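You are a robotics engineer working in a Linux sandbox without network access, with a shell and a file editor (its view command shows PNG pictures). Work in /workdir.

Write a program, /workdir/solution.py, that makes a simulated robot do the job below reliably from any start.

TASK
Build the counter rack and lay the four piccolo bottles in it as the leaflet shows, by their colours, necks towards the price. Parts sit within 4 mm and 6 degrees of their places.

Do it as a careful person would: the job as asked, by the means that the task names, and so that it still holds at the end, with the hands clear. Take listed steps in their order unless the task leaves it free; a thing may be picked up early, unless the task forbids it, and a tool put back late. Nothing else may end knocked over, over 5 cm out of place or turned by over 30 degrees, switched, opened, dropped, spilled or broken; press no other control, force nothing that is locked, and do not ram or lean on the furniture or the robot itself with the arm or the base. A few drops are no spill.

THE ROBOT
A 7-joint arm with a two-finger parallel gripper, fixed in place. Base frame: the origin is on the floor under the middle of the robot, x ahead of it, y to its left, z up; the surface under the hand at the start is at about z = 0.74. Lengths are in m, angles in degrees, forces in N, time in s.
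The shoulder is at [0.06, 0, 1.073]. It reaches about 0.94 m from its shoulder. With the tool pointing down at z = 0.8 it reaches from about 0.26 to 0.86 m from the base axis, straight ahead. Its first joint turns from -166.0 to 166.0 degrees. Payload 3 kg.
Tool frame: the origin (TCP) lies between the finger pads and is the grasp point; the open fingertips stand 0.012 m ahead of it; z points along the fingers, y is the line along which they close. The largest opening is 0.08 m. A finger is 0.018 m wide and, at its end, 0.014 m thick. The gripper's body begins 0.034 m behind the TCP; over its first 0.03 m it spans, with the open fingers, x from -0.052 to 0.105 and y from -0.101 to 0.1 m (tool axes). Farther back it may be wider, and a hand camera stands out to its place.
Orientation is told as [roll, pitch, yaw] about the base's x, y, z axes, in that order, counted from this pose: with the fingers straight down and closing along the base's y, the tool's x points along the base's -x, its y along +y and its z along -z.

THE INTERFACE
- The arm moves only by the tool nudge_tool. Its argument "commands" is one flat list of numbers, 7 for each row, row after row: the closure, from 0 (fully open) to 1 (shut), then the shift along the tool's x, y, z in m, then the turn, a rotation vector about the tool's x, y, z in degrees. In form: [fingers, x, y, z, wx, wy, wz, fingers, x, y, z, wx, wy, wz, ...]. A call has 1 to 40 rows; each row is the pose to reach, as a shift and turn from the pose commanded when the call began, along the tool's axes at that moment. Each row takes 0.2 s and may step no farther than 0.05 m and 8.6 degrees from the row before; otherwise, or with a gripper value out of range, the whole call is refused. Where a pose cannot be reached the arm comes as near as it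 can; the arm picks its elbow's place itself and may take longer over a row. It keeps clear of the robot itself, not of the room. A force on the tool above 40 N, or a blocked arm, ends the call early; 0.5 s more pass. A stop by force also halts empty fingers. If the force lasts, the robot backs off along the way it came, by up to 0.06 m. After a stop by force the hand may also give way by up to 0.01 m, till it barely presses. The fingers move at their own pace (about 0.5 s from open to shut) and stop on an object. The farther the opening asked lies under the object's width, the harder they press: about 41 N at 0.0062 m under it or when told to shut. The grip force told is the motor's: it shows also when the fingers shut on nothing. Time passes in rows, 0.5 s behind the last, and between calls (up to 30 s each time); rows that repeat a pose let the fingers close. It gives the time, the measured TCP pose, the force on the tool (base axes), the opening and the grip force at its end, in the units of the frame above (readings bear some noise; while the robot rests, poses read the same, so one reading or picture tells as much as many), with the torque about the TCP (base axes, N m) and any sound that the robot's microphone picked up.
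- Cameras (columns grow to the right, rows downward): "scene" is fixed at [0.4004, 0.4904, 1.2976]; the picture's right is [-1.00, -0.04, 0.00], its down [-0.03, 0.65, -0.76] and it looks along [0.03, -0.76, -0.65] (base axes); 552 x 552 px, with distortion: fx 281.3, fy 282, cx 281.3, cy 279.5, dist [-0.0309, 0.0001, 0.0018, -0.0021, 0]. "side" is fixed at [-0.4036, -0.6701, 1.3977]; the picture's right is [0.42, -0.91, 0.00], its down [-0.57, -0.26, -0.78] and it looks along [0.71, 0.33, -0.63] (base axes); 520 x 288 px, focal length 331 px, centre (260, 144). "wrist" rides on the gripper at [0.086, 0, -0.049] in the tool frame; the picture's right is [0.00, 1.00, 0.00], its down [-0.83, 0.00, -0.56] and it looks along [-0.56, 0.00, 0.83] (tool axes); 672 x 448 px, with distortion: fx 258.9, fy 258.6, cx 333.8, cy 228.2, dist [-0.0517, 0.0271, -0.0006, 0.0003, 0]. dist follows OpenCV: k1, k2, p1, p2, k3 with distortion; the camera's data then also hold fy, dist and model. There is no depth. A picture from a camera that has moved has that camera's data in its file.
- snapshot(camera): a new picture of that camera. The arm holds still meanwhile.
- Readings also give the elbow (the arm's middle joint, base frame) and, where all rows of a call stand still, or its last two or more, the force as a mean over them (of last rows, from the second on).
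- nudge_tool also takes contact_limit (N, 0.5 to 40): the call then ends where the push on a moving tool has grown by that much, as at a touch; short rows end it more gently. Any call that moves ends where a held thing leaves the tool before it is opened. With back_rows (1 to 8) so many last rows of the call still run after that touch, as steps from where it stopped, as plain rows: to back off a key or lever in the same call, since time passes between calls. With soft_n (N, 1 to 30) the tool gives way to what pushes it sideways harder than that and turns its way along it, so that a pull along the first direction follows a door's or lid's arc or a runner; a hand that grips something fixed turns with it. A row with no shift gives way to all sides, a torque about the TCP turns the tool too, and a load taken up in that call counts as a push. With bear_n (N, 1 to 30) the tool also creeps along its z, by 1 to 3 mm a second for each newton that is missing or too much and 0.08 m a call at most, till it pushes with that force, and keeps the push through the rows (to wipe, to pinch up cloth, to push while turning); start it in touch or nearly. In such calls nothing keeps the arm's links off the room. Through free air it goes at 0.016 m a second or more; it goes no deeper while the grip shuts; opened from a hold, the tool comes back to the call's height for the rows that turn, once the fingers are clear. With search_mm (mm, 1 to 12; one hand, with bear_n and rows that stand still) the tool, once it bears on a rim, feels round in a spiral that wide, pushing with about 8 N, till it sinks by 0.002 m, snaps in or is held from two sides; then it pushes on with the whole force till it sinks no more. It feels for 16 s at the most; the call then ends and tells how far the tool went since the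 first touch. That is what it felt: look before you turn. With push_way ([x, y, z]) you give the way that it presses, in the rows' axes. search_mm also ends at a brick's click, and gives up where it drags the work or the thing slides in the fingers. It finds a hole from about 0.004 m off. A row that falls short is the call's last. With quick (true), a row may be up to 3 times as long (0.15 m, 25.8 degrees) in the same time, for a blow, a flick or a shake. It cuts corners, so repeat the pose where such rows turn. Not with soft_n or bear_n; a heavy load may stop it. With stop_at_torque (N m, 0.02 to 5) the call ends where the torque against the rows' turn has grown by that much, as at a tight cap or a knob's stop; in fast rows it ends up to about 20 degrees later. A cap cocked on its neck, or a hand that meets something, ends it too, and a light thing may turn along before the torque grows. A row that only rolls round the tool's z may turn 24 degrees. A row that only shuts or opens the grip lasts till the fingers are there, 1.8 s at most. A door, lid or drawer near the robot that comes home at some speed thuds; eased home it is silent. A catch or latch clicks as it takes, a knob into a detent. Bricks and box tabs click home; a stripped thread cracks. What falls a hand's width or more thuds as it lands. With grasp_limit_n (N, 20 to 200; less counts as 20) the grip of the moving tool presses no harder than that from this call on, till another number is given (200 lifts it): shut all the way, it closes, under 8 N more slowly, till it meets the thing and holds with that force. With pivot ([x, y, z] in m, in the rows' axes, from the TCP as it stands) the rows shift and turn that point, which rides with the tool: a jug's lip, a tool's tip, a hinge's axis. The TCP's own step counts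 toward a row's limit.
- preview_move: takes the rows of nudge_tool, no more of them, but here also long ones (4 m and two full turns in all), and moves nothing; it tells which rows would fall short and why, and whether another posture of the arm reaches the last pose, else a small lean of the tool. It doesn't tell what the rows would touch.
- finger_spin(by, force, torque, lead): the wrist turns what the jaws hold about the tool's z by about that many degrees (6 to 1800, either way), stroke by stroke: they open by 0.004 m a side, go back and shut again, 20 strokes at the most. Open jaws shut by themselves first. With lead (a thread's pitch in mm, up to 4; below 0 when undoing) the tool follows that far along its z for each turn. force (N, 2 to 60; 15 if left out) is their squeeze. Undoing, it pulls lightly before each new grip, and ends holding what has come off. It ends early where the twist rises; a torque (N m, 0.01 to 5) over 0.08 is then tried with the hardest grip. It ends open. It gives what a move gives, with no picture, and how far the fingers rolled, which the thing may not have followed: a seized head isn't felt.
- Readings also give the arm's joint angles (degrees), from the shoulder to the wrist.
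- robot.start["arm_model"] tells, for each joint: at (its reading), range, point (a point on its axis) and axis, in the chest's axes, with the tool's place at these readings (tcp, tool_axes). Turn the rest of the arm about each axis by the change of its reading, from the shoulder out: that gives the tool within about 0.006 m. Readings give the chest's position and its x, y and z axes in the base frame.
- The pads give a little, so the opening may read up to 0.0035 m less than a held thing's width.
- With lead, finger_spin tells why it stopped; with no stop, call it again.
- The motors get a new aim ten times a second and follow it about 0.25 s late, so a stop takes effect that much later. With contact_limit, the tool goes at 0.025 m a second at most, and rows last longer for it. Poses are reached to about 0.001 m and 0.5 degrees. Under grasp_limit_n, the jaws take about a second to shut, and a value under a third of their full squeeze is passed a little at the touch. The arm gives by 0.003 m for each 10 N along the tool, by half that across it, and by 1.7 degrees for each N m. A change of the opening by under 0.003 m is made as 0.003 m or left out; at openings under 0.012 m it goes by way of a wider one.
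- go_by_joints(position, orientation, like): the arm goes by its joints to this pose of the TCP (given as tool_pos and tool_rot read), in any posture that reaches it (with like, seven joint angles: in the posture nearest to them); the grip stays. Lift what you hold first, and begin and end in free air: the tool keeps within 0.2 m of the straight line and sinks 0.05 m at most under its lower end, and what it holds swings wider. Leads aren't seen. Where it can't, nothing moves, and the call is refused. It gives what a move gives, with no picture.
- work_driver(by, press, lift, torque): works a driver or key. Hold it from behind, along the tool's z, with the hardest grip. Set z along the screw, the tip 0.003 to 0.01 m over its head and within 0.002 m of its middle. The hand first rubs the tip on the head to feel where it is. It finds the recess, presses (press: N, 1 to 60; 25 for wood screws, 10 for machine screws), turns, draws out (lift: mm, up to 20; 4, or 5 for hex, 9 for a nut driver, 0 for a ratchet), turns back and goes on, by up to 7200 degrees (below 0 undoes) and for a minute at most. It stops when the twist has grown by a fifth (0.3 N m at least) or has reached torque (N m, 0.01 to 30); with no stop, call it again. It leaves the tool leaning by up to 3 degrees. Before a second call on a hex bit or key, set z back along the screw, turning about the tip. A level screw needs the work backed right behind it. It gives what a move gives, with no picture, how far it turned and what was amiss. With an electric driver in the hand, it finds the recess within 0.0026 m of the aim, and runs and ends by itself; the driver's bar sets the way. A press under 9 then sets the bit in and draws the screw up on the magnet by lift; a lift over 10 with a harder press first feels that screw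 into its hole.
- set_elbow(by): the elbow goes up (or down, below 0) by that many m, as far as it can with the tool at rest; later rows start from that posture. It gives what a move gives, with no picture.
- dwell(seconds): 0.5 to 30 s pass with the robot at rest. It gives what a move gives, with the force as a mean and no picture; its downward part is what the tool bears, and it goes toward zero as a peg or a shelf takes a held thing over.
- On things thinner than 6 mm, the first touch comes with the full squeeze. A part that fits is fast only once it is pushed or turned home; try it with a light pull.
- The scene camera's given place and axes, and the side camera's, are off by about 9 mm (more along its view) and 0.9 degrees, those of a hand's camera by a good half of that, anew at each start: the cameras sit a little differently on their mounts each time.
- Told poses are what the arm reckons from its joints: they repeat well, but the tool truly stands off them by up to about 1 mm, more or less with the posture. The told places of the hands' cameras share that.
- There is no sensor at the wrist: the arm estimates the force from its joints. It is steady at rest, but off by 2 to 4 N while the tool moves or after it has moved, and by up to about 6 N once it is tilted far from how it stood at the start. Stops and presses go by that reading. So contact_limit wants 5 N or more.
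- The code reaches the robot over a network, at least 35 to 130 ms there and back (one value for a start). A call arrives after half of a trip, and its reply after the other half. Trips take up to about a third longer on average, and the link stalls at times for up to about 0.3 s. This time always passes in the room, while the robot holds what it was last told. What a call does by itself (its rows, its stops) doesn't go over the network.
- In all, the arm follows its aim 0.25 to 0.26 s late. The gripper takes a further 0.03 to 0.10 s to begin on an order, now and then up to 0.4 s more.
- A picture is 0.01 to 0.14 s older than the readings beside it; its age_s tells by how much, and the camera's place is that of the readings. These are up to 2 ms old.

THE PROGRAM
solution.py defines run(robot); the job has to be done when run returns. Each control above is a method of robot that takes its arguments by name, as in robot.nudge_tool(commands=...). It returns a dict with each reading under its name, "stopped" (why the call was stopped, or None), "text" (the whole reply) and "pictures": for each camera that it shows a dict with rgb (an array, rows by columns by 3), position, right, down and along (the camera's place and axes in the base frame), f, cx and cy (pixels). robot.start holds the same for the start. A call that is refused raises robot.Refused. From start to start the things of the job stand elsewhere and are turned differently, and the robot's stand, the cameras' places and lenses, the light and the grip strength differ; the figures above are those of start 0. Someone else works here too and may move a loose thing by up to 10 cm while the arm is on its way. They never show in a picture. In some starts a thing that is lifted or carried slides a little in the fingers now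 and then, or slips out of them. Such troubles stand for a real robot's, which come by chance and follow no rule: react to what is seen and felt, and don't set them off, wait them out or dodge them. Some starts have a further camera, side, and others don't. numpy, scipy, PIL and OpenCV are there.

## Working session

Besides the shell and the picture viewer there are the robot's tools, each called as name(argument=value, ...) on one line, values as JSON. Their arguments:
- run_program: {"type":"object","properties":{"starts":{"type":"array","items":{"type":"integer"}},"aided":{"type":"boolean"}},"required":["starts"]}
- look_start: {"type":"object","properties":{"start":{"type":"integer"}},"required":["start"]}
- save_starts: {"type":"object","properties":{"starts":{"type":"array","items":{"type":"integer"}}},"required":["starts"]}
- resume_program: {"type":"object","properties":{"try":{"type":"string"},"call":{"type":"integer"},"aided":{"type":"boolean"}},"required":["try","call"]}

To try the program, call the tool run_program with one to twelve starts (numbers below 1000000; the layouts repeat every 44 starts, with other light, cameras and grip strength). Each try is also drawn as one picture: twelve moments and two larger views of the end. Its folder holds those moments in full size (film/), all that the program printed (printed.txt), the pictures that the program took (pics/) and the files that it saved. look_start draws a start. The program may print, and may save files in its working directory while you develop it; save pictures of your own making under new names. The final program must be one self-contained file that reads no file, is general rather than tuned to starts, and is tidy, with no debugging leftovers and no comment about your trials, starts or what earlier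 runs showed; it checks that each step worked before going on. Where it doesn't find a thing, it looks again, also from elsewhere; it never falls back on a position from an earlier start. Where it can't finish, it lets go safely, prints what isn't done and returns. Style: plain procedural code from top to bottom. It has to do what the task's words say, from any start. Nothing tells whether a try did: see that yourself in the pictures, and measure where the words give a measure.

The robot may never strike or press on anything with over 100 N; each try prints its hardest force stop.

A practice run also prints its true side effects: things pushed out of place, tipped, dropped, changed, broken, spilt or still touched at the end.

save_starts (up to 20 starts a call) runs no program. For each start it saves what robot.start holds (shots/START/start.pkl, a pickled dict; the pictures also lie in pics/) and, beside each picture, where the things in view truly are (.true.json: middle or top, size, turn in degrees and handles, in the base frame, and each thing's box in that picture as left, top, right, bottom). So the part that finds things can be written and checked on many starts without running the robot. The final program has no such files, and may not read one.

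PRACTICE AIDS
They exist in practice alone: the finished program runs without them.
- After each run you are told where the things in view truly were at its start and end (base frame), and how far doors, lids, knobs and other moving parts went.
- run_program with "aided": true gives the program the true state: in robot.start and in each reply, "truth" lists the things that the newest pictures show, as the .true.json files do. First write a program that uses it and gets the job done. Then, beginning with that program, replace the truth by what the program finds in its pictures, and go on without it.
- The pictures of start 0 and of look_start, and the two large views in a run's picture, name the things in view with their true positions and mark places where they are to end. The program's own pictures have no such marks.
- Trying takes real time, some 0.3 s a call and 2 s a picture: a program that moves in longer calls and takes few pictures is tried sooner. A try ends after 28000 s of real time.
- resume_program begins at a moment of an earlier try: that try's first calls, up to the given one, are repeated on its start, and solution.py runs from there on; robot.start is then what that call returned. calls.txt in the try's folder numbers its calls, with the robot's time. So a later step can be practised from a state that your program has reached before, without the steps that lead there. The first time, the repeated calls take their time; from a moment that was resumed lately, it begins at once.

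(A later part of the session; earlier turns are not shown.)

resume_program(try="057_start200", call=313, aided=true)

```text
start 200: the program ran to its end; ended at 693 s after 118 calls; force stops 0; side effects: none; picture: runs/060_start200/film.png
truly, at the start (base frame, m): rack plinth middle [0.392, 0.413, 0.767], turned -4.0 degrees; rack post middle [0.665, 0.262, 0.798], turned -41.0 degrees; rack post middle [0.71, 0.222, 0.798], turned -41.0 degrees; rack post middle [0.756, 0.183, 0.798], turned -41.0 degrees; rack post middle [0.801, 0.144, 0.798], turned -41.0 degrees; low cradle rail middle [0.674, 0.135, 0.762], turned -41.0 degrees; tall cradle rail middle [0.615, 0.067, 0.768], turned -41.0 degrees; piccolo bottle middle [0.156, 0.62, 0.775], turned 50.0 degrees; piccolo bottle middle [0.109, 0.564, 0.775], turned 50.0 degrees; piccolo bottle middle [0.204, 0.677, 0.775], turned 50.0 degrees; piccolo bottle middle [0.251, 0.734, 0.775], turned 50.0 degrees; parts board middle [0.181, 0.646, 0.747], turned -40.0 degrees
truly, at the end (base frame, m): rack plinth middle [0.392, 0.414, 0.767], turned -4.0 degrees; rack post middle [0.495, 0.464, 0.807], turned -23.0 degrees; rack post middle [0.296, 0.476, 0.807], turned -49.0 degrees; rack post middle [0.489, 0.351, 0.807], turned 6.0 degrees; rack post middle [0.289, 0.363, 0.807], turned 5.0 degrees; low cradle rail middle [0.396, 0.47, 0.849], turned 176.0 degrees; tall cradle rail middle [0.389, 0.357, 0.855], turned -4.0 degrees; piccolo bottle middle [0.352, 0.42, 0.796], turned -4.0 degrees; piccolo bottle middle [0.432, 0.416, 0.796], turned -4.0 degrees; piccolo bottle middle [0.353, 0.419, 0.876], turned -4.0 degrees; piccolo bottle middle [0.433, 0.414, 0.876], turned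 -4.0 degrees; leaflet middle [0.704, 0.553, 0.873], turned -48.0 degrees
placed 10 pics 25 cpu 14 err 1 1 2 1 1 1 1 1 2 1
```

```bash
cd /workdir; grep -c "> roll_over" runs/059*/log.txt runs/060*/log.txt; ./build.sh; cp -r src tmp/src_v060; awk 'length>125{print FILENAME": "FNR": "length}' solution.py; python - <<'E'
import ast,re
s=open('/workdir/solution.py').read(); t=ast.parse(s)
names=[n.name for n in t.body if isinstance(n,ast.FunctionDef)]+[x.id for n in t.body if isinstance(n,ast.Assign) for tg in n.targets for x in ast.walk(tg) if isinstance(x,ast.Name)]
print('unused',[n for n in names if len(re.findall(r'\b'+n+r'\b',s))<2], 'dups',[n for n in set(names) if names.count(n)>1])
print(sorted(set(re.findall(r'state\.(\w+)',s))))
for f in [n for n in ast.walk(t) if isinstance(n,ast.FunctionDef)]:
    st={x.id for x in ast.walk(f) if isinstance(x,ast.Name) and isinstance(x.ctx,ast.Store)}|{a.arg for a in f.args.args}
    ld={x.id for x in ast.walk(f) if isinstance(x,ast.Name) and isinstance(x.ctx,ast.Load)}
    if st-ld-{'_'}: print(f.name,st-ld-{'_'})
print(re.findall(r'(?i)open\(|pickle|truth|start \d|trial|debug|runs/',s))
E
sed -n '/^def tippings/,/^# -----/p' solution.py; sed -n '/^def roll_over/,/^def run/p' solution.py
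```

```text
runs/059_start205/log.txt:1
runs/060_start200/log.txt:1
1436 solution.py
unused [] dups []
['failed', 'hand', 'held', 'holders', 'lanes', 'lens', 'loose', 'mount', 'opening', 'placed', 'rack', 'reading', 'refuted', 'robot', 'setbacks']
[]
def tippings(rail, pose):
    """The ways to pinch a rail that lies in a pose slantwise, draw it back and tip it towards its base, cheapest first."""
    own, points = apply(pose, MODELS[rail.kind].points), points_near(pose[:3, 3], rail)
    section, floor = own[abs(MODELS[rail.kind].points[:, 0]) < 0.012], own[:, 2].min()
    across, others, options = unit(np.cross(UP, pose[:3, 0])), KDTree(np.r_[points, [UP * 2]]), []
    for way, side, slant, turn, back in product((across, -across), (-90, 90), (20, 12), (60, 54, 48, 42), (0, 0.02, 0.04)):
        if way @ pose[:3, 2] > 0.3 or back and others.query(own - way * back)[0].min() < 0.008:
            continue
        width = np.ptp(section @ way)
        pivot = (pose[:3, 3] + way * np.max((section - pose[:3, 3]) @ way)) * [1, 1, 0] + UP * floor
        tip = pivot - way * width + UP * (section[:, 2].max() - floor - 0.0155)
        hand = tipped(tool_pose(tip + 0.53 * width * way + 0.012 * UP, heading(way) + side), tip, way, -slant)
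        end = tipped(hand, pivot, way, turn)
        shift = UP * np.clip(floor + 0.001 - apply(end, hand_corners(width))[:, 2].min(), 0, 0.008) - way * back
        cost = sum(effort(stage, width + 0.005, points, floor - 0.002) for stage in (hand, shifted(end, shift)))
        cost += 100 * back - turn - slant / 4 + 200 * max(0.27 - stretch(shifted(end, shift + 0.1 * UP)), 0)
        options.append(SimpleNamespace(cost=cost, part=rail, way=way, turn=turn, shift=shift, width=width,
                                       pivot=apply(np.linalg.inv(hand), pivot), in_hand=np.linalg.inv(hand) @ pose))
    return cheapest_first(options)


def carryings(rail, ways, pose):
    """The ways to carry a rail to a pose on the board, if that is free."""
    points = points_near(pose[:3, 3], rail)
    if KDTree(apply(pose, MODELS[rail.kind].points)).query(points)[0].min(initial=1.0) < 0.012:
        return []
    costs = [way.cost + effort(pose @ np.linalg.inv(way.in_hand), way.opening, points, TABLE) for way in ways]
    return cheapest_first(SimpleNamespace(**{**vars(way), "cost": cost}, home=pose) for way, cost in zip(ways, costs))


def removals(rail):
    """The ways to carry a fallen rail to a lane of the board where it can be tipped, cheapest first."""
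    half, hump = (0.013, 0.07) if rail.kind == "low rail" else (0.019, 0.058)
    roll = 90 * round(np.degrees(np.arctan2(rail.pose[2, 1], rail.pose[2, 2])) / 90)
    width, height = (2 * half, 0.013) if abs(roll) == 90 else (WIDTH["rail"], half)
    holds = [(abs(along) * 40, make_pose((along, 0, half), 180 - roll) @ make_pose(pitch=lean, yaw=side), width)
             for along, side, lean in product((0, -hump, hump), (0, 180), (0, -15, 15))]
    ways = grasps(rail, holds, 0.001)[:12]
    options = []
    for lane, turn in product(state.lanes[:-4], (0, 180)):
        pose = lane @ make_pose(UP * height, roll, yaw=turn) @ make_pose(-UP * half)
        for plan, onward in product(carryings(rail, ways, pose)[:1], tippings(rail, pose)[:1]):
            plan.cost += onward.cost
            options.append(plan)
    return cheapest_first(options)


def clearings(rail, lanes):
    """The ways to set an upright rail out of the way in one of the lanes, if it is not there yet, cheapest first."""
    if any(agrees(rail.kind, rail.pose, lane, 0.015, 10) for lane in lanes):
        return []
    ways = grasps(rail, grips(rail), 0.001)
    return cheapest_first(plan for lane, turn in product(lanes, (0, 180))
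                          for plan in carryings(rail, ways, lane @ make_pose(yaw=turn)))


# ---------------------------------------------------------------- taking and seating parts
def roll_over(rail):
    """Tips a fallen rail about its edge, and tells whether there was a way to try.

    When it is half way over, the grip eases and the rear finger carries it on to its next side.
    """
    plan = next(iter(tippings(rail, rail.pose)), None)
    grasp = approach(plan) if plan else None
    if grasp is None:
        return plan is not None
    set_fingers(plan.width + 0.014)
    move(backed(grasp, 0.03), exact=True, contact_limit=14)
    move(grasp, stride=0.004, contact_limit=10)
    if is_at(grasp, 0.004, 2) and abs(set_fingers(0) - plan.width) < 0.007:
        arc = [shifted(tipped(state.hand, apply(state.hand, plan.pivot), plan.way, plan.turn * share),
                       0.001 * UP + plan.shift * share) for share in np.linspace(0, 1, 12)]
        caught = note(state.robot.nudge_tool(commands=rows_for(arc), contact_limit=15))["stopped"]
        state.opening = state.reading["grip_width"] + 0.006
        push = [shifted(state.hand, (plan.way + 0.2 * UP) * distance) for distance in np.linspace(0.003, 0.024, 8)]
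        note(state.robot.nudge_tool(commands=rows_for([state.hand] * 3 if caught else push), contact_limit=15))
    else:
        set_fingers(plan.width + 0.014)
    move(shifted(state.hand, UP * 0.06), stride=0.01)
    forget(rail)
    return True


def carry(options):
    """Takes a part to another spot in the first of the given ways, and tells whether there was one."""
    for plan in options[:1]:
        if pick(plan):
            state.held.home = plan.part.pose = plan.home
            put_back()
            state.loose.append(plan.part)
    return bool(options)


def find_everything():
    """Finds the plinth and the loose parts, and tells whether the work can begin."""
    bearings = sorted((45, 0, -45), key=lambda bearing: abs(bearing - azimuth(state.hand[:3, 3]))) + [-22, 22, 70, -70]
    if not any(find_rack(bearings) and calibrate_on_rack() for _ in range(3)):
        return False
    survey()
    note_board()
    return True


def right_rail(rail):
    """Tips a fallen rail, or first carries it to where that goes better; tells whether there was a way to try."""
    in_lane = any(np.linalg.norm(rail.pose[:2, 3] - lane[:2, 3]) < 0.025 and abs(rail.pose[:3, 0] @ lane[:3, 0]) > 0.98
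                  for lane in state.lanes)
    here = min((plan.cost for plan in tippings(rail, rail.pose) if in_lane), default=np.inf)
    return carry([plan for plan in removals(rail) if plan.cost < here - 2]) or roll_over(rail)


def rearrange(parts):
    """Tries to make room for parts that cannot be taken or seated, or to right one; tells whether there was a way to try."""
    rails = [part for part in state.loose if family(part.kind) == "rail"]
    fallen = [rail for rail in rails if rail.pose[2, 2] < 0.8]
    upright = [rail for rail in rails if rail.pose[2, 2] >= 0.8 and (fallen or rail.stray)]
    return (draw_clear([part for part in parts if family(part.kind) == "bottle"])
            or any(carry(clearings(rail, state.lanes[-1:] if fallen else state.lanes)) for rail in upright)
            or any(map(right_rail, fallen)))


def best_plan(parts, numbers, brush):
    options = plans(parts, numbers, brush)
    options += [option for part in parts if part.kind == "post" for option in parkings(part, brush)]
    return min(options, key=lambda option: option.cost, default=None)


def build():
    """Works through the steps; after a setback it takes stock again and goes on from what it sees."""
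    while state.setbacks < 40 and (next_steps() or inspect_rack() and next_steps()):
        numbers = next_steps()
        parts = [part for part in state.loose if part.kind == STEPS[numbers[0]][0]]
        plan = best_plan(parts, numbers, 0.001)
        if not plan and not rearrange(parts):
            plan = best_plan(parts, numbers, 0.005)
        if plan and pick(plan):
            if plan.number is None:
                park(plan)
            elif place(plan.number):
                continue
        state.setbacks += 1 if plan else 4
        spot = state.hand[:3, 3]
        rise_to(0.95)
        set_fingers(OPEN)
        if np.linalg.norm((spot - state.rack.pose[:3, 3])[:2]) < 0.22 or not plan:
            inspect_rack()
        if next_steps():
            survey(spot, aside=(0, 8, -8)[state.setbacks % 3])


def run(robot):
```

```bash
cd /workdir; python - <<'E'
import re
f='src/f_work.py'; s=open(f).read()
i=s.index('def find_everything'); j=s.index('def right_rail'); blk=s[i:j]; s=s[:i]+s[j:]
k=s.index('def best_plan'); s=s[:k]+'# ---------------------------------------------------------------- the job\n\n'+blk+s[k:]
s=s.replace('def draw_clear(bottles):','# ---------------------------------------------------------------- parts that cannot be taken as they lie\n\ndef draw_clear(bottles):')
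open(f,'w').write(s)
E
./build.sh; grep -n "^# ---\|^def " solution.py | tail -28; md5sum solution.py
```

```text
1440 solution.py
1053:def drags(bottle):
1073:def tipped(pose, pivot, way, angle):
1078:def tippings(rail, pose):
1099:def carryings(rail, ways, pose):
1108:def removals(rail):
1125:def clearings(rail, lanes):
1134:# ---------------------------------------------------------------- taking and seating parts
1136:def holding():
1142:def measure_hold(view):
1157:def approach(plan):
1185:def pick(plan):
1210:def let_go(opening):
1217:def line_up(number):
1249:def lower_into(seat):
1259:def put_back():
1267:def park(plan):
1279:def place(number):
1296:# ---------------------------------------------------------------- parts that cannot be taken as they lie
1298:def draw_clear(bottles):
1315:def roll_over(rail):
1341:def carry(options):
1351:def right_rail(rail):
1359:def rearrange(parts):
1369:# ---------------------------------------------------------------- the job
1371:def find_everything():
1381:def best_plan(parts, numbers, brush):
1387:def build():
1410:def run(robot):
f4dceec6fc60b0aede542dee1d5d12d7  solution.py
```

run_program(starts=[32,33,34,35,36,37,38,39,40,41,42,43])

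```text
start 32: the program ran to its end; ended at 427 s after 311 calls; force stops 0; side effects: none; picture: runs/061_start32/film.png
truly, at the start (base frame, m): rack plinth middle [0.381, 0.385, 0.767], turned 24.0 degrees; rack post middle [0.642, 0.278, 0.798], turned -42.0 degrees; rack post middle [0.686, 0.238, 0.798], turned -42.0 degrees; rack post middle [0.731, 0.197, 0.798], turned -42.0 degrees; rack post middle [0.775, 0.157, 0.798], turned -42.0 degrees; low cradle rail middle [0.648, 0.151, 0.762], turned -42.0 degrees; tall cradle rail middle [0.588, 0.084, 0.768], turned -42.0 degrees; piccolo bottle middle [0.176, 0.606, 0.775], turned 43.0 degrees; piccolo bottle middle [0.122, 0.555, 0.775], turned 43.0 degrees; piccolo bottle middle [0.23, 0.656, 0.775], turned 43.0 degrees; piccolo bottle middle [0.284, 0.707, 0.775], turned 43.0 degrees; parts board middle [0.641, 0.143, 0.754], turned -42.0 degrees
truly, at the end (base frame, m): rack plinth middle [0.381, 0.385, 0.767], turned 24.0 degrees; rack post middle [0.449, 0.478, 0.807], turned -14.0 degrees; rack post middle [0.495, 0.374, 0.807], turned 6.0 degrees; rack post middle [0.313, 0.292, 0.807], turned -5.0 degrees; rack post middle [0.267, 0.397, 0.807], turned -1.0 degrees; low cradle rail middle [0.357, 0.437, 0.849], turned 24.0 degrees; tall cradle rail middle [0.404, 0.333, 0.855], turned 24.0 degrees; piccolo bottle middle [0.342, 0.373, 0.796], turned 24.0 degrees; piccolo bottle middle [0.416, 0.405, 0.796], turned 24.0 degrees; piccolo bottle middle [0.343, 0.372, 0.876], turned 24.0 degrees; piccolo bottle middle [0.416, 0.404, 0.876], turned 24.0 degrees; leaflet middle [0.68, 0.626, 0.873], turned -37.0 degrees; parts board middle [0.641, 0.143, 0.754],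 turned -42.0 degrees

start 33: the program ran to its end; ended at 438 s after 305 calls; force stops 0; side effects: none; picture: runs/061_start33/film.png
truly, at the start (base frame, m): rack plinth middle [0.514, -0.008, 0.767], turned 59.0 degrees; rack post middle [0.57, -0.241, 0.798], turned -86.0 degrees; rack post middle [0.574, -0.301, 0.798], turned -86.0 degrees; rack post middle [0.578, -0.36, 0.798], turned -86.0 degrees; rack post middle [0.581, -0.42, 0.798], turned -86.0 degrees; low cradle rail middle [0.486, -0.336, 0.762], turned -86.0 degrees; tall cradle rail middle [0.369, -0.339, 0.768], turned 95.0 degrees; piccolo bottle middle [0.432, 0.3, 0.775], turned -2.0 degrees; piccolo bottle middle [0.358, 0.302, 0.775], turned -2.0 degrees; piccolo bottle middle [0.506, 0.298, 0.775], turned -2.0 degrees; piccolo bottle middle [0.58, 0.296, 0.775], turned -2.0 degrees; parts board middle [0.468, 0.297, 0.747], turned -92.0 degrees; leaflet middle [0.772, 0.042, 0.873], turned -95.0 degrees
truly, at the end (base frame, m): rack plinth middle [0.514, -0.008, 0.767], turned 59.0 degrees; rack post middle [0.614, 0.049, 0.807], turned -62.0 degrees; rack post middle [0.516, 0.106, 0.807], turned 4.0 degrees; rack post middle [0.512, -0.124, 0.807], turned -53.0 degrees; rack post middle [0.414, -0.065, 0.807], turned -3.0 degrees; low cradle rail middle [0.466, 0.02, 0.849], turned 59.0 degrees; tall cradle rail middle [0.563, -0.038, 0.855], turned -121.0 degrees; piccolo bottle middle [0.491, -0.041, 0.796], turned 59.0 degrees; piccolo bottle middle [0.531, 0.028, 0.796], turned 59.0 degrees; piccolo bottle middle [0.491, -0.041, 0.876], turned 59.0 degrees; piccolo bottle middle [0.531, 0.028, 0.876], turned 59.0 degrees; leaflet middle [0.772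, 0.042, 0.873], turned -95.0 degrees; parts board middle [0.476, -0.337, 0.754], turned -86.0 degrees

start 34: the program ran to its end; ended at 477 s after 311 calls; force stops 0; side effects: none; picture: runs/061_start34/film.png
truly, at the start (base frame, m): rack plinth middle [0.319, 0.387, 0.767], turned 108.0 degrees; rack post middle [0.549, 0.319, 0.798], turned -42.0 degrees; rack post middle [0.593, 0.279, 0.798], turned -42.0 degrees; rack post middle [0.638, 0.239, 0.798], turned -42.0 degrees; rack post middle [0.683, 0.199, 0.798], turned -42.0 degrees; low cradle rail middle [0.515, 0.164, 0.762], turned -41.0 degrees; tall cradle rail middle [0.496, 0.125, 0.768], turned -42.0 degrees; piccolo bottle middle [0.077, 0.602, 0.775], turned 51.0 degrees; piccolo bottle middle [0.03, 0.545, 0.775], turned 51.0 degrees; piccolo bottle middle [0.124, 0.66, 0.775], turned 51.0 degrees; piccolo bottle middle [0.171, 0.717, 0.775], turned 51.0 degrees; parts board middle [0.549, 0.184, 0.754], turned -42.0 degrees; leaflet middle [0.531, 0.661, 0.873], turned -49.0 degrees
truly, at the end (base frame, m): rack plinth middle [0.319, 0.387, 0.767], turned 108.0 degrees; rack post middle [0.342, 0.5, 0.807], turned 4.0 degrees; rack post middle [0.405, 0.31, 0.807], turned -6.0 degrees; rack post middle [0.234, 0.464, 0.807], turned 14.0 degrees; rack post middle [0.296, 0.274, 0.807], turned -12.0 degrees; low cradle rail middle [0.265, 0.369, 0.849], turned -72.0 degrees; tall cradle rail middle [0.374, 0.405, 0.855], turned 108.0 degrees; piccolo bottle middle [0.305, 0.424, 0.876], turned 108.0 degrees; piccolo bottle middle [0.303, 0.423, 0.796], turned 108.0 degrees; piccolo bottle middle [0.33, 0.348, 0.876], turned 108.0 degrees; piccolo bottle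 middle [0.329, 0.348, 0.796], turned 108.0 degrees; leaflet middle [0.531, 0.661, 0.873], turned -49.0 degrees; parts board middle [0.549, 0.184, 0.754], turned -42.0 degrees

start 35: the program ran to its end; ended at 450 s after 309 calls; force stops 0; side effects: none; picture: runs/061_start35/film.png
truly, at the start (base frame, m): rack plinth middle [0.363, 0.489, 0.767], turned -142.0 degrees; rack post middle [0.593, 0.366, 0.798], turned -51.0 degrees; rack post middle [0.631, 0.319, 0.798], turned -51.0 degrees; rack post middle [0.669, 0.273, 0.798], turned -51.0 degrees; rack post middle [0.707, 0.226, 0.798], turned -51.0 degrees; low cradle rail middle [0.58, 0.239, 0.762], turned -51.0 degrees; tall cradle rail middle [0.497, 0.165, 0.768], turned 126.0 degrees; piccolo bottle middle [0.095, 0.696, 0.775], turned 47.0 degrees; piccolo bottle middle [0.045, 0.641, 0.775], turned 47.0 degrees; piccolo bottle middle [0.145, 0.75, 0.775], turned 47.0 degrees; piccolo bottle middle [0.196, 0.805, 0.775], turned 47.0 degrees; parts board middle [0.121, 0.72, 0.747], turned -43.0 degrees
truly, at the end (base frame, m): rack plinth middle [0.363, 0.489, 0.767], turned -142.0 degrees; rack post middle [0.407, 0.595, 0.807], turned -47.0 degrees; rack post middle [0.476, 0.505, 0.807], turned -27.0 degrees; rack post middle [0.249, 0.472, 0.807], turned -7.0 degrees; rack post middle [0.318, 0.383, 0.807], turned -17.0 degrees; low cradle rail middle [0.398, 0.444, 0.849], turned 38.0 degrees; tall cradle rail middle [0.328, 0.534, 0.855], turned -142.0 degrees; piccolo bottle middle [0.396, 0.51, 0.796], turned -142.0 degrees; piccolo bottle middle [0.333, 0.461, 0.796], turned -142.0 degrees; piccolo bottle middle [0.397, 0.511, 0.876], turned -142.0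 degrees; piccolo bottle middle [0.333, 0.462, 0.876], turned -142.0 degrees; leaflet middle [0.571, 0.728, 0.873], turned -41.0 degrees; parts board middle [0.572, 0.233, 0.754], turned -51.0 degrees

start 36: the program ran to its end; ended at 419 s after 292 calls; force stops 0; side effects: none; picture: runs/061_start36/film.png
truly, at the start (base frame, m): rack plinth middle [0.353, 0.423, 0.767], turned -171.0 degrees; rack post middle [0.56, 0.301, 0.798], turned -47.0 degrees; rack post middle [0.601, 0.257, 0.798], turned -47.0 degrees; rack post middle [0.642, 0.214, 0.798], turned -47.0 degrees; rack post middle [0.683, 0.17, 0.798], turned -47.0 degrees; low cradle rail middle [0.556, 0.174, 0.762], turned -47.0 degrees; tall cradle rail middle [0.49, 0.112, 0.768], turned -47.0 degrees; piccolo bottle middle [0.09, 0.636, 0.775], turned 47.0 degrees; piccolo bottle middle [0.039, 0.581, 0.775], turned 47.0 degrees; piccolo bottle middle [0.14, 0.69, 0.775], turned 47.0 degrees; piccolo bottle middle [0.19, 0.744, 0.775], turned 47.0 degrees
truly, at the end (base frame, m): rack plinth middle [0.353, 0.423, 0.767], turned -171.0 degrees; rack post middle [0.443, 0.495, 0.807], turned 6.0 degrees; rack post middle [0.46, 0.383, 0.807], turned -33.0 degrees; rack post middle [0.246, 0.464, 0.807], turned 17.0 degrees; rack post middle [0.263, 0.351, 0.807], turned -38.0 degrees; low cradle rail middle [0.362, 0.367, 0.849], turned 9.0 degrees; tall cradle rail middle [0.345, 0.479, 0.855], turned 9.0 degrees; piccolo bottle middle [0.315, 0.412, 0.876], turned -171.0 degrees; piccolo bottle middle [0.393, 0.426, 0.876], turned -171.0 degrees; piccolo bottle middle [0.314, 0.412, 0.796], turned -171.0 degrees; piccolo bottle middle [0.393, 0.425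, 0.796], turned -171.0 degrees; leaflet middle [0.531, 0.671, 0.873], turned -44.0 degrees; parts board middle [0.549, 0.167, 0.754], turned -47.0 degrees

start 37: the program ran to its end; ended at 453 s after 308 calls; force stops 0; side effects: none; picture: runs/061_start37/film.png
truly, at the start (base frame, m): rack plinth middle [0.399, 0.447, 0.767], turned 127.0 degrees; rack post middle [0.636, 0.392, 0.798], turned -45.0 degrees; rack post middle [0.678, 0.35, 0.798], turned -45.0 degrees; rack post middle [0.72, 0.307, 0.798], turned -45.0 degrees; rack post middle [0.763, 0.265, 0.798], turned -45.0 degrees; low cradle rail middle [0.635, 0.265, 0.762], turned -45.0 degrees; tall cradle rail middle [0.56, 0.177, 0.768], turned -37.0 degrees; piccolo bottle middle [0.17, 0.647, 0.775], turned 46.0 degrees; piccolo bottle middle [0.119, 0.594, 0.775], turned 46.0 degrees; piccolo bottle middle [0.221, 0.701, 0.775], turned 46.0 degrees; piccolo bottle middle [0.272, 0.754, 0.775], turned 46.0 degrees; parts board middle [0.628, 0.258, 0.754], turned -45.0 degrees
truly, at the end (base frame, m): rack plinth middle [0.399, 0.447, 0.767], turned 127.0 degrees; rack post middle [0.383, 0.56, 0.807], turned -26.0 degrees; rack post middle [0.505, 0.402, 0.807], turned -37.0 degrees; rack post middle [0.414, 0.333, 0.807], turned 12.0 degrees; rack post middle [0.293, 0.492, 0.807], turned 46.0 degrees; low cradle rail middle [0.354, 0.413, 0.849], turned 127.0 degrees; tall cradle rail middle [0.444, 0.481, 0.855], turned 127.0 degrees; piccolo bottle middle [0.421, 0.413, 0.796], turned 127.0 degrees; piccolo bottle middle [0.372, 0.476, 0.796], turned 127.0 degrees; piccolo bottle middle [0.421, 0.414, 0.876], turned 127.0 degrees; piccolo bottle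 middle [0.372, 0.477, 0.876], turned 127.0 degrees; parts board middle [0.628, 0.258, 0.754], turned -45.0 degrees; leaflet middle [0.669, 0.687, 0.873], turned -46.0 degrees

start 38: the program ran to its end; ended at 542 s after 353 calls; force stops 0; side effects: none; picture: runs/061_start38/film.png
truly, at the start (base frame, m): rack plinth middle [0.386, 0.467, 0.767], turned -103.0 degrees; rack post middle [0.577, 0.347, 0.798], turned -43.0 degrees; rack post middle [0.621, 0.306, 0.798], turned -43.0 degrees; rack post middle [0.665, 0.265, 0.798], turned -43.0 degrees; rack post middle [0.708, 0.224, 0.798], turned -43.0 degrees; low cradle rail middle [0.581, 0.22, 0.762], turned -43.0 degrees; tall cradle rail middle [0.506, 0.145, 0.768], turned -52.0 degrees; piccolo bottle middle [0.089, 0.668, 0.775], turned 55.0 degrees; piccolo bottle middle [0.047, 0.608, 0.775], turned 55.0 degrees; piccolo bottle middle [0.132, 0.729, 0.775], turned 55.0 degrees; piccolo bottle middle [0.175, 0.789, 0.775], turned 55.0 degrees; parts board middle [0.574, 0.213, 0.754], turned -43.0 degrees
truly, at the end (base frame, m): rack plinth middle [0.386, 0.467, 0.767], turned -103.0 degrees; rack post middle [0.464, 0.551, 0.807], turned 0.0 degrees; rack post middle [0.354, 0.577, 0.807], turned 20.0 degrees; rack post middle [0.418, 0.356, 0.807], turned -20.0 degrees; rack post middle [0.308, 0.383, 0.807], turned -2.0 degrees; low cradle rail middle [0.441, 0.453, 0.849], turned 77.0 degrees; tall cradle rail middle [0.331, 0.479, 0.855], turned 77.0 degrees; piccolo bottle middle [0.4, 0.504, 0.796], turned -103.0 degrees; piccolo bottle middle [0.382, 0.426, 0.796], turned -103.0 degrees; piccolo bottle middle [0.401, 0.504, 0.876], turned -103.0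 degrees; piccolo bottle middle [0.381, 0.427, 0.876], turned -103.0 degrees; leaflet middle [0.64, 0.629, 0.873], turned -48.0 degrees; parts board middle [0.574, 0.213, 0.754], turned -43.0 degrees

start 39: the program ran to its end; ended at 447 s after 306 calls; force stops 0; side effects: none; picture: runs/061_start39/film.png
truly, at the start (base frame, m): rack plinth middle [0.525, 0.36, 0.767], turned -78.0 degrees; rack post middle [0.702, 0.236, 0.798], turned -45.0 degrees; rack post middle [0.745, 0.194, 0.798], turned -45.0 degrees; rack post middle [0.787, 0.152, 0.798], turned -45.0 degrees; rack post middle [0.829, 0.109, 0.798], turned -45.0 degrees; low cradle rail middle [0.702, 0.109, 0.762], turned -45.0 degrees; tall cradle rail middle [0.639, 0.045, 0.768], turned -45.0 degrees; piccolo bottle middle [0.254, 0.524, 0.775], turned 47.0 degrees; piccolo bottle middle [0.204, 0.47, 0.775], turned 47.0 degrees; piccolo bottle middle [0.305, 0.579, 0.775], turned 47.0 degrees; piccolo bottle middle [0.355, 0.633, 0.775], turned 47.0 degrees; parts board middle [0.695, 0.102, 0.754], turned -45.0 degrees
truly, at the end (base frame, m): rack plinth middle [0.525, 0.36, 0.767], turned -78.0 degrees; rack post middle [0.559, 0.469, 0.807], turned 8.0 degrees; rack post middle [0.448, 0.445, 0.807], turned -19.0 degrees; rack post middle [0.602, 0.274, 0.807], turned 16.0 degrees; rack post middle [0.491, 0.25, 0.807], turned -26.0 degrees; low cradle rail middle [0.581, 0.372, 0.849], turned 102.0 degrees; tall cradle rail middle [0.47, 0.348, 0.855], turned 102.0 degrees; piccolo bottle middle [0.52, 0.4, 0.796], turned -78.0 degrees; piccolo bottle middle [0.538, 0.322, 0.796], turned -78.0 degrees; piccolo bottle middle [0.521, 0.399, 0.876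], turned -78.0 degrees; piccolo bottle middle [0.538, 0.321, 0.876], turned -78.0 degrees; leaflet middle [0.761, 0.524, 0.873], turned -47.0 degrees; parts board middle [0.695, 0.102, 0.754], turned -45.0 degrees

start 40: the program ran to its end; ended at 432 s after 306 calls; force stops 0; side effects: none; picture: runs/061_start40/film.png
truly, at the start (base frame, m): rack plinth middle [0.414, 0.341, 0.767], turned -113.0 degrees; rack post middle [0.672, 0.281, 0.798], turned -43.0 degrees; rack post middle [0.715, 0.239, 0.798], turned -43.0 degrees; rack post middle [0.759, 0.198, 0.798], turned -43.0 degrees; rack post middle [0.803, 0.157, 0.798], turned -43.0 degrees; low cradle rail middle [0.661, 0.16, 0.762], turned 130.0 degrees; tall cradle rail middle [0.632, 0.081, 0.768], turned -32.0 degrees; piccolo bottle middle [0.211, 0.555, 0.775], turned 54.0 degrees; piccolo bottle middle [0.167, 0.496, 0.775], turned 54.0 degrees; piccolo bottle middle [0.255, 0.615, 0.775], turned 54.0 degrees; piccolo bottle middle [0.298, 0.674, 0.775], turned 54.0 degrees
truly, at the end (base frame, m): rack plinth middle [0.414, 0.341, 0.767], turned -113.0 degrees; rack post middle [0.505, 0.412, 0.807], turned -16.0 degrees; rack post middle [0.4, 0.456, 0.807], turned 19.0 degrees; rack post middle [0.322, 0.271, 0.807], turned -22.0 degrees; rack post middle [0.427, 0.227, 0.807], turned -18.0 degrees; low cradle rail middle [0.466, 0.32, 0.849], turned -113.0 degrees; tall cradle rail middle [0.361, 0.363, 0.855], turned 67.0 degrees; piccolo bottle middle [0.403, 0.303, 0.876], turned -113.0 degrees; piccolo bottle middle [0.433, 0.377, 0.876], turned -113.0 degrees; piccolo bottle middle [0.403, 0.302, 0.796], turned -113.0 degrees; piccolo bottle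 middle [0.433, 0.377, 0.796], turned -113.0 degrees; parts board middle [0.669, 0.146, 0.754], turned -43.0 degrees; leaflet middle [0.625, 0.645, 0.873], turned -39.0 degrees

start 41: the program ran to its end; ended at 535 s after 329 calls; force stops 0; side effects: none; picture: runs/061_start41/film.png
truly, at the start (base frame, m): rack plinth middle [0.537, 0.065, 0.767], turned 167.0 degrees; rack post middle [0.615, -0.185, 0.798], turned -93.0 degrees; rack post middle [0.612, -0.245, 0.798], turned -93.0 degrees; rack post middle [0.609, -0.304, 0.798], turned -93.0 degrees; rack post middle [0.605, -0.364, 0.798], turned -93.0 degrees; low cradle rail middle [0.52, -0.27, 0.762], turned -93.0 degrees; tall cradle rail middle [0.431, -0.265, 0.768], turned -93.0 degrees; piccolo bottle middle [0.473, 0.404, 0.775], turned 0.0 degrees; piccolo bottle middle [0.399, 0.404, 0.775], turned 0.0 degrees; piccolo bottle middle [0.547, 0.404, 0.775], turned 0.0 degrees; piccolo bottle middle [0.621, 0.404, 0.775], turned 0.0 degrees
truly, at the end (base frame, m): rack plinth middle [0.538, 0.065, 0.767], turned 167.0 degrees; rack post middle [0.648, 0.097, 0.807], turned -43.0 degrees; rack post middle [0.622, -0.014, 0.807], turned -53.0 degrees; rack post middle [0.453, 0.143, 0.807], turned -32.0 degrees; rack post middle [0.427, 0.032, 0.807], turned -59.0 degrees; low cradle rail middle [0.525, 0.009, 0.849], turned -13.0 degrees; tall cradle rail middle [0.551, 0.12, 0.855], turned -13.0 degrees; piccolo bottle middle [0.498, 0.07, 0.876], turned 167.0 degrees; piccolo bottle middle [0.497, 0.068, 0.796], turned 167.0 degrees; piccolo bottle middle [0.576, 0.05, 0.876], turned 167.0 degrees; piccolo bottle middle [0.576, 0.051, 0.796], turned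 167.0 degrees; leaflet middle [0.824, 0.169, 0.873], turned -96.0 degrees; parts board middle [0.51, -0.269, 0.754], turned -93.0 degrees

start 42: the program ran to its end; ended at 428 s after 300 calls; force stops 0; side effects: none; picture: runs/061_start42/film.png
truly, at the start (base frame, m): rack plinth middle [0.319, 0.367, 0.767], turned -111.0 degrees; rack post middle [0.604, 0.287, 0.798], turned -48.0 degrees; rack post middle [0.644, 0.242, 0.798], turned -48.0 degrees; rack post middle [0.683, 0.197, 0.798], turned -49.0 degrees; rack post middle [0.723, 0.152, 0.798], turned -49.0 degrees; low cradle rail middle [0.623, 0.161, 0.762], turned 128.0 degrees; tall cradle rail middle [0.493, 0.094, 0.768], turned 144.0 degrees; piccolo bottle middle [0.087, 0.597, 0.775], turned 46.0 degrees; piccolo bottle middle [0.035, 0.544, 0.775], turned 46.0 degrees; piccolo bottle middle [0.139, 0.65, 0.775], turned 46.0 degrees; piccolo bottle middle [0.19, 0.703, 0.775], turned 46.0 degrees; leaflet middle [0.559, 0.647, 0.873], turned -46.0 degrees; parts board middle [0.589, 0.153, 0.754], turned -49.0 degrees
truly, at the end (base frame, m): rack plinth middle [0.319, 0.367, 0.767], turned -111.0 degrees; rack post middle [0.408, 0.44, 0.807], turned 8.0 degrees; rack post middle [0.302, 0.481, 0.807], turned -16.0 degrees; rack post middle [0.335, 0.254, 0.807], turned -12.0 degrees; rack post middle [0.23, 0.295, 0.807], turned -8.0 degrees; low cradle rail middle [0.372, 0.347, 0.849], turned -111.0 degrees; tall cradle rail middle [0.266, 0.388, 0.855], turned -111.0 degrees; piccolo bottle middle [0.307, 0.329, 0.876], turned -111.0 degrees; piccolo bottle middle [0.308, 0.329, 0.796], turned -111.0 degrees; piccolo bottle middle [0.337, 0.403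, 0.876], turned -111.0 degrees; piccolo bottle middle [0.336, 0.404, 0.796], turned -111.0 degrees; leaflet middle [0.559, 0.647, 0.873], turned -46.0 degrees; parts board middle [0.589, 0.153, 0.754], turned -49.0 degrees

start 43: the program ran to its end; ended at 138 s after 51 calls; force stops 0; side effects: none; picture: runs/061_start43/film.png
truly, at the start (base frame, m): rack plinth middle [0.417, 0.001, 0.767], turned 177.0 degrees; rack post middle [0.587, -0.195, 0.798], turned -90.0 degrees; rack post middle [0.587, -0.255, 0.798], turned -90.0 degrees; rack post middle [0.588, -0.315, 0.798], turned -90.0 degrees; rack post middle [0.588, -0.375, 0.798], turned -90.0 degrees; low cradle rail middle [0.474, -0.267, 0.762], turned 102.0 degrees; tall cradle rail middle [0.408, -0.286, 0.768], turned -90.0 degrees; piccolo bottle middle [0.423, 0.276, 0.775], turned 5.0 degrees; piccolo bottle middle [0.349, 0.27, 0.775], turned 5.0 degrees; piccolo bottle middle [0.496, 0.282, 0.775], turned 5.0 degrees; piccolo bottle middle [0.57, 0.288, 0.775], turned 5.0 degrees; parts board middle [0.458, 0.277, 0.747], turned -85.0 degrees; leaflet middle [0.797, 0.147, 0.873], turned -81.0 degrees; parts board middle [0.488, -0.285, 0.754], turned -90.0 degrees
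truly, at the end (base frame, m): rack plinth middle [0.417, 0.001, 0.767], turned 177.0 degrees; rack post middle [0.587, -0.195, 0.798], turned -90.0 degrees; rack post middle [0.587, -0.255, 0.798], turned -90.0 degrees; rack post middle [0.588, -0.315, 0.798], turned -90.0 degrees; rack post middle [0.588, -0.375, 0.798], turned -90.0 degrees; low cradle rail middle [0.474, -0.267, 0.762], turned 102.0 degrees; tall cradle rail middle [0.408, -0.286, 0.768], turned -90.0 degrees; piccolo bottle middle [0.423, 0.276, 0.775], turned 5.0 degrees; piccolo bottle middle [0.349, 0.27, 0.775], turned 5.0 degrees; piccolo bottle middle [0.496, 0.282, 0.775], turned 5.0 degrees; piccolo bottle middle [0.57, 0.288, 0.775], turned 5.0 degrees; filter sheet middle [0.525, -0.687, 0.81], turned -90.0 degrees; filter sheet middle [0.525, -0.725, 0.81], turned -90.0 degrees
The plinth was not found.
Not done: step 1, a green bottle.
Not done: step 2, a pink bottle.
Not done: step 3, a post.
Not done: step 4, a post.
Not done: step 5, a post.
Not done: step 6, a post.
Not done: step 7, a low rail.
Not done: step 8, a tall rail.
Not done: step 9, a pink bottle.
Not done: step 10, a green bottle.
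```

```bash
cd /workdir; cat tmp/showp.py; ls runs/061_start43/pics | head -40; cat runs/061_start43/calls.txt | cut -c1-160 | head -55
```

```text
import sys,cv2,numpy as np
out=sys.argv[1]; nc=int(sys.argv[2]); sc=float(sys.argv[3]); run=sys.argv[4]; ims=[]
for a in sys.argv[5:]:
    im=cv2.imread(f'{run}/pics/{int(a):03d}_wrist.png')
    im=cv2.resize(im,None,fx=sc,fy=sc,interpolation=cv2.INTER_AREA if sc<1 else cv2.INTER_CUBIC); cv2.putText(im,a,(3,14),0,.5,(0,255,255),1); ims.append(im)
while len(ims)%nc: ims.append(ims[0]*0)
cv2.imwrite(out,np.vstack([np.hstack(ims[i:i+nc]) for i in range(0,len(ims),nc)]))
000_scene.json
000_scene.png
000_side.json
000_side.png
000_wrist.json
000_wrist.png
003_wrist.json
003_wrist.png
006_wrist.json
006_wrist.png
010_wrist.json
010_wrist.png
013_wrist.json
013_wrist.png
016_wrist.json
016_wrist.png
019_wrist.json
019_wrist.png
023_wrist.json
023_wrist.png
027_wrist.json
027_wrist.png
030_wrist.json
030_wrist.png
034_wrist.json
034_wrist.png
037_wrist.json
037_wrist.png
040_wrist.json
040_wrist.png
043_wrist.json
043_wrist.png
047_wrist.json
047_wrist.png
051_wrist.json
051_wrist.png
054_wrist.json
054_wrist.png
058_wrist.json
058_wrist.png
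1 1.1 s nudge_tool
2 2.7 s nudge_tool
3 2.7 s snapshot
4 8.3 s nudge_tool
5 8.3 s snapshot
6 13.8 s nudge_tool
7 16.8 s nudge_tool
8 16.8 s snapshot
9 21.7 s nudge_tool
10 21.7 s snapshot
11 27.6 s nudge_tool
12 27.6 s snapshot
13 33.7 s nudge_tool
14 33.8 s snapshot
15 40.3 s nudge_tool
16 44.2 s nudge_tool
17 44.3 s snapshot
18 49.4 s nudge_tool
19 52.3 s nudge_tool
20 52.4 s snapshot
21 58.1 s nudge_tool
22 58.2 s snapshot
23 63.5 s nudge_tool
24 66.5 s nudge_tool
25 66.5 s snapshot
26 70.6 s nudge_tool
27 70.6 s snapshot
28 75.9 s nudge_tool
29 76.0 s snapshot
30 81.5 s nudge_tool
31 81.5 s snapshot
32 87.5 s nudge_tool
33 91.4 s nudge_tool
34 91.4 s snapshot
35 96.0 s nudge_tool
36 98.8 s nudge_tool
37 98.9 s snapshot
38 104.3 s nudge_tool
39 104.4 s snapshot
40 109.5 s nudge_tool
41 112.6 s nudge_tool
42 112.7 s snapshot
43 117.1 s nudge_tool
44 117.2 s snapshot
45 122.3 s nudge_tool
46 122.4 s snapshot
47 128.1 s nudge_tool
48 128.1 s snapshot
49 134.2 s nudge_tool
50 138.3 s nudge_tool
51 138.3 s snapshot
```

View /workdir/runs/061_start43/film.png

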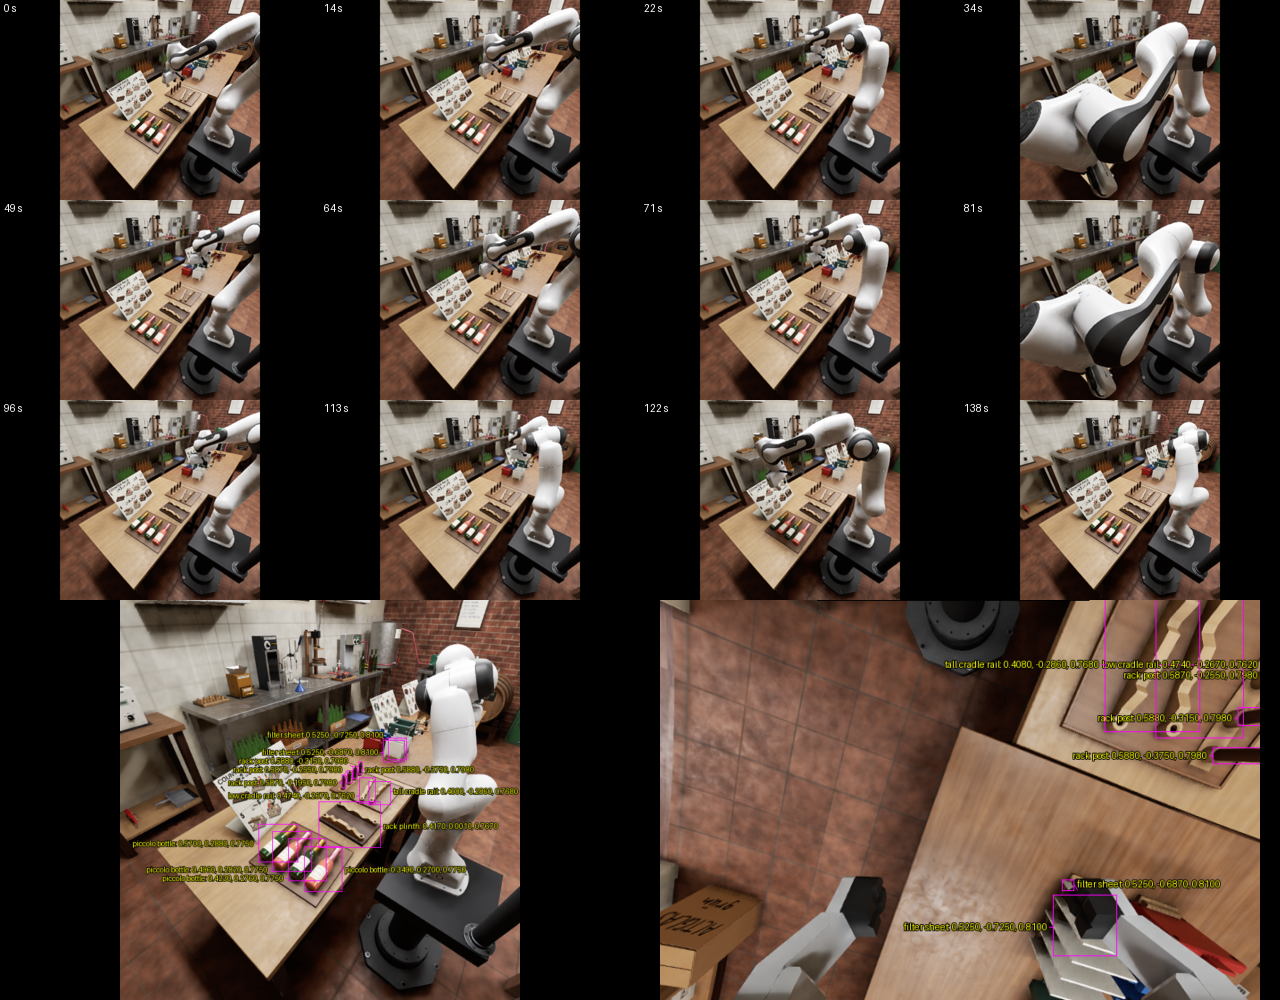

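```bash
cd /workdir; python tmp/showp.py tmp/o.png 3 0.8 runs/061_start43 3 6 10 13 16 19
```

```text
(no output)
```

View /workdir/tmp/o.png

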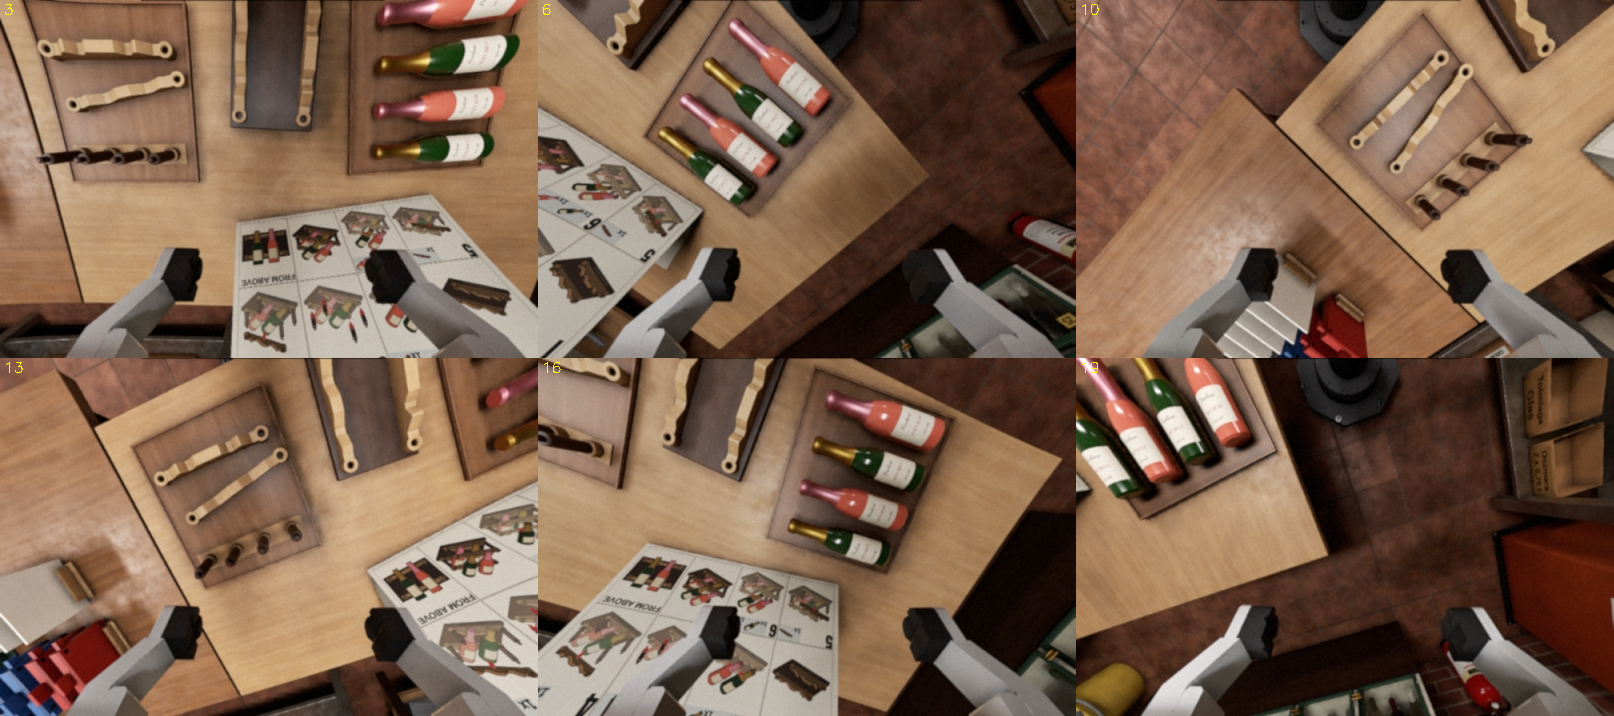

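```bash
cd /workdir; export OMP_NUM_THREADS=1; python - <<'E'
import sys; sys.path.insert(0,'/workdir/tmp')
from sub import *
sub('src/d_world.py','''def find_rack(bearings):
    """Looks for the rack in one direction after another, and tells whether it was found."""
    for bearing in bearings:
        view = look_down_on(0.56 * level(bearing))
''','''def find_rack(spots):
    """Looks for the rack over one spot after another, and tells whether it was found."""
    for spot in spots:
        view = look_down_on(spot)
''')
subf('src/d_world.py','find_rack_again','''
def find_rack_again():
    return find_rack([apply(make_pose(yaw=turn), state.rack.pose[:3, 3]) for turn in (0, 15, -15)])
''')
sub('src/f_work.py','''    bearings = sorted((45, 0, -45), key=lambda bearing: abs(bearing - azimuth(state.hand[:3, 3]))) + [-22, 22, 70, -70]
    if not any(find_rack(bearings) and calibrate_on_rack() for _ in range(3)):
        return False
''','''    bearings = sorted((45, 0, -45), key=lambda bearing: abs(bearing - azimuth(state.hand[:3, 3])))
    sweeps = [(0.55, bearings), (0.42, bearings), (0.5, (-22, 22, 70, -70)), (0.66, bearings), (0.47, bearings)]
    if not any(find_rack([reach * level(bearing) for bearing in sweep]) and calibrate_on_rack() for reach, sweep in sweeps):
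        return False
''')
E
./build.sh tmp/devhook.py; python - <<'E'
import re,glob,numpy as np,json
R=[]
for d in glob.glob('/workdir/shots/*'):
    for f in glob.glob(d+'/pics/*.true.json'):
        j=json.load(open(f)); j=j if isinstance(j,list) else j.get('things',j)
        for t in j:
            if 'plinth' in t['name']: R.append((int(d.split('/')[-1])%44,round(np.hypot(*t['centre'][:2]),3),round(np.degrees(np.arctan2(t['centre'][1],t['centre'][0]))),t['yaw']))
print(sorted(set(R),key=lambda r:r[1]))
E
```

```text
1514 solution.py
[(0, np.float64(0.476), -43, 111.0), (29, np.float64(0.485), 5, -164.0), (19, np.float64(0.497), 48, -134.0), (22, np.float64(0.497), -38, -169.0), (11, np.float64(0.501), 43, -3.0), (12, np.float64(0.504), 53, -97.0), (20, np.float64(0.506), 47, -35.0), (8, np.float64(0.507), 49, 174.0), (18, np.float64(0.512), 13, 24.0), (17, np.float64(0.512), 51, -15.0), (7, np.float64(0.526), 11, 144.0), (25, np.float64(0.53), 41, 138.0), (31, np.float64(0.533), 38, 61.0), (30, np.float64(0.537), 44, -146.0), (15, np.float64(0.545), 47, 125.0), (10, np.float64(0.553), 49, 10.0), (5, np.float64(0.557), 44, 78.0), (27, np.float64(0.558), 45, -102.0), (4, np.float64(0.566), 49, -20.0), (16, np.float64(0.569), 43, -161.0), (24, np.float64(0.569), 46, -4.0), (13, np.float64(0.573), 50, 141.0), (14, np.float64(0.581), 40, -12.0), (23, np.float64(0.584), 48, -115.0), (6, np.float64(0.589), 42, -150.0), (2, np.float64(0.607), 45, 122.0), (9, np.float64(0.612), 44, -130.0), (1, np.float64(0.619), 53, 26.0), (28, np.float64(0.62), 7, 145.0), (26, np.float64(0.627), 46, 87.0), (21, np.float64(0.638), 37, 52.0), (3, np.float64(0.672), 40, -147.0)]
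```

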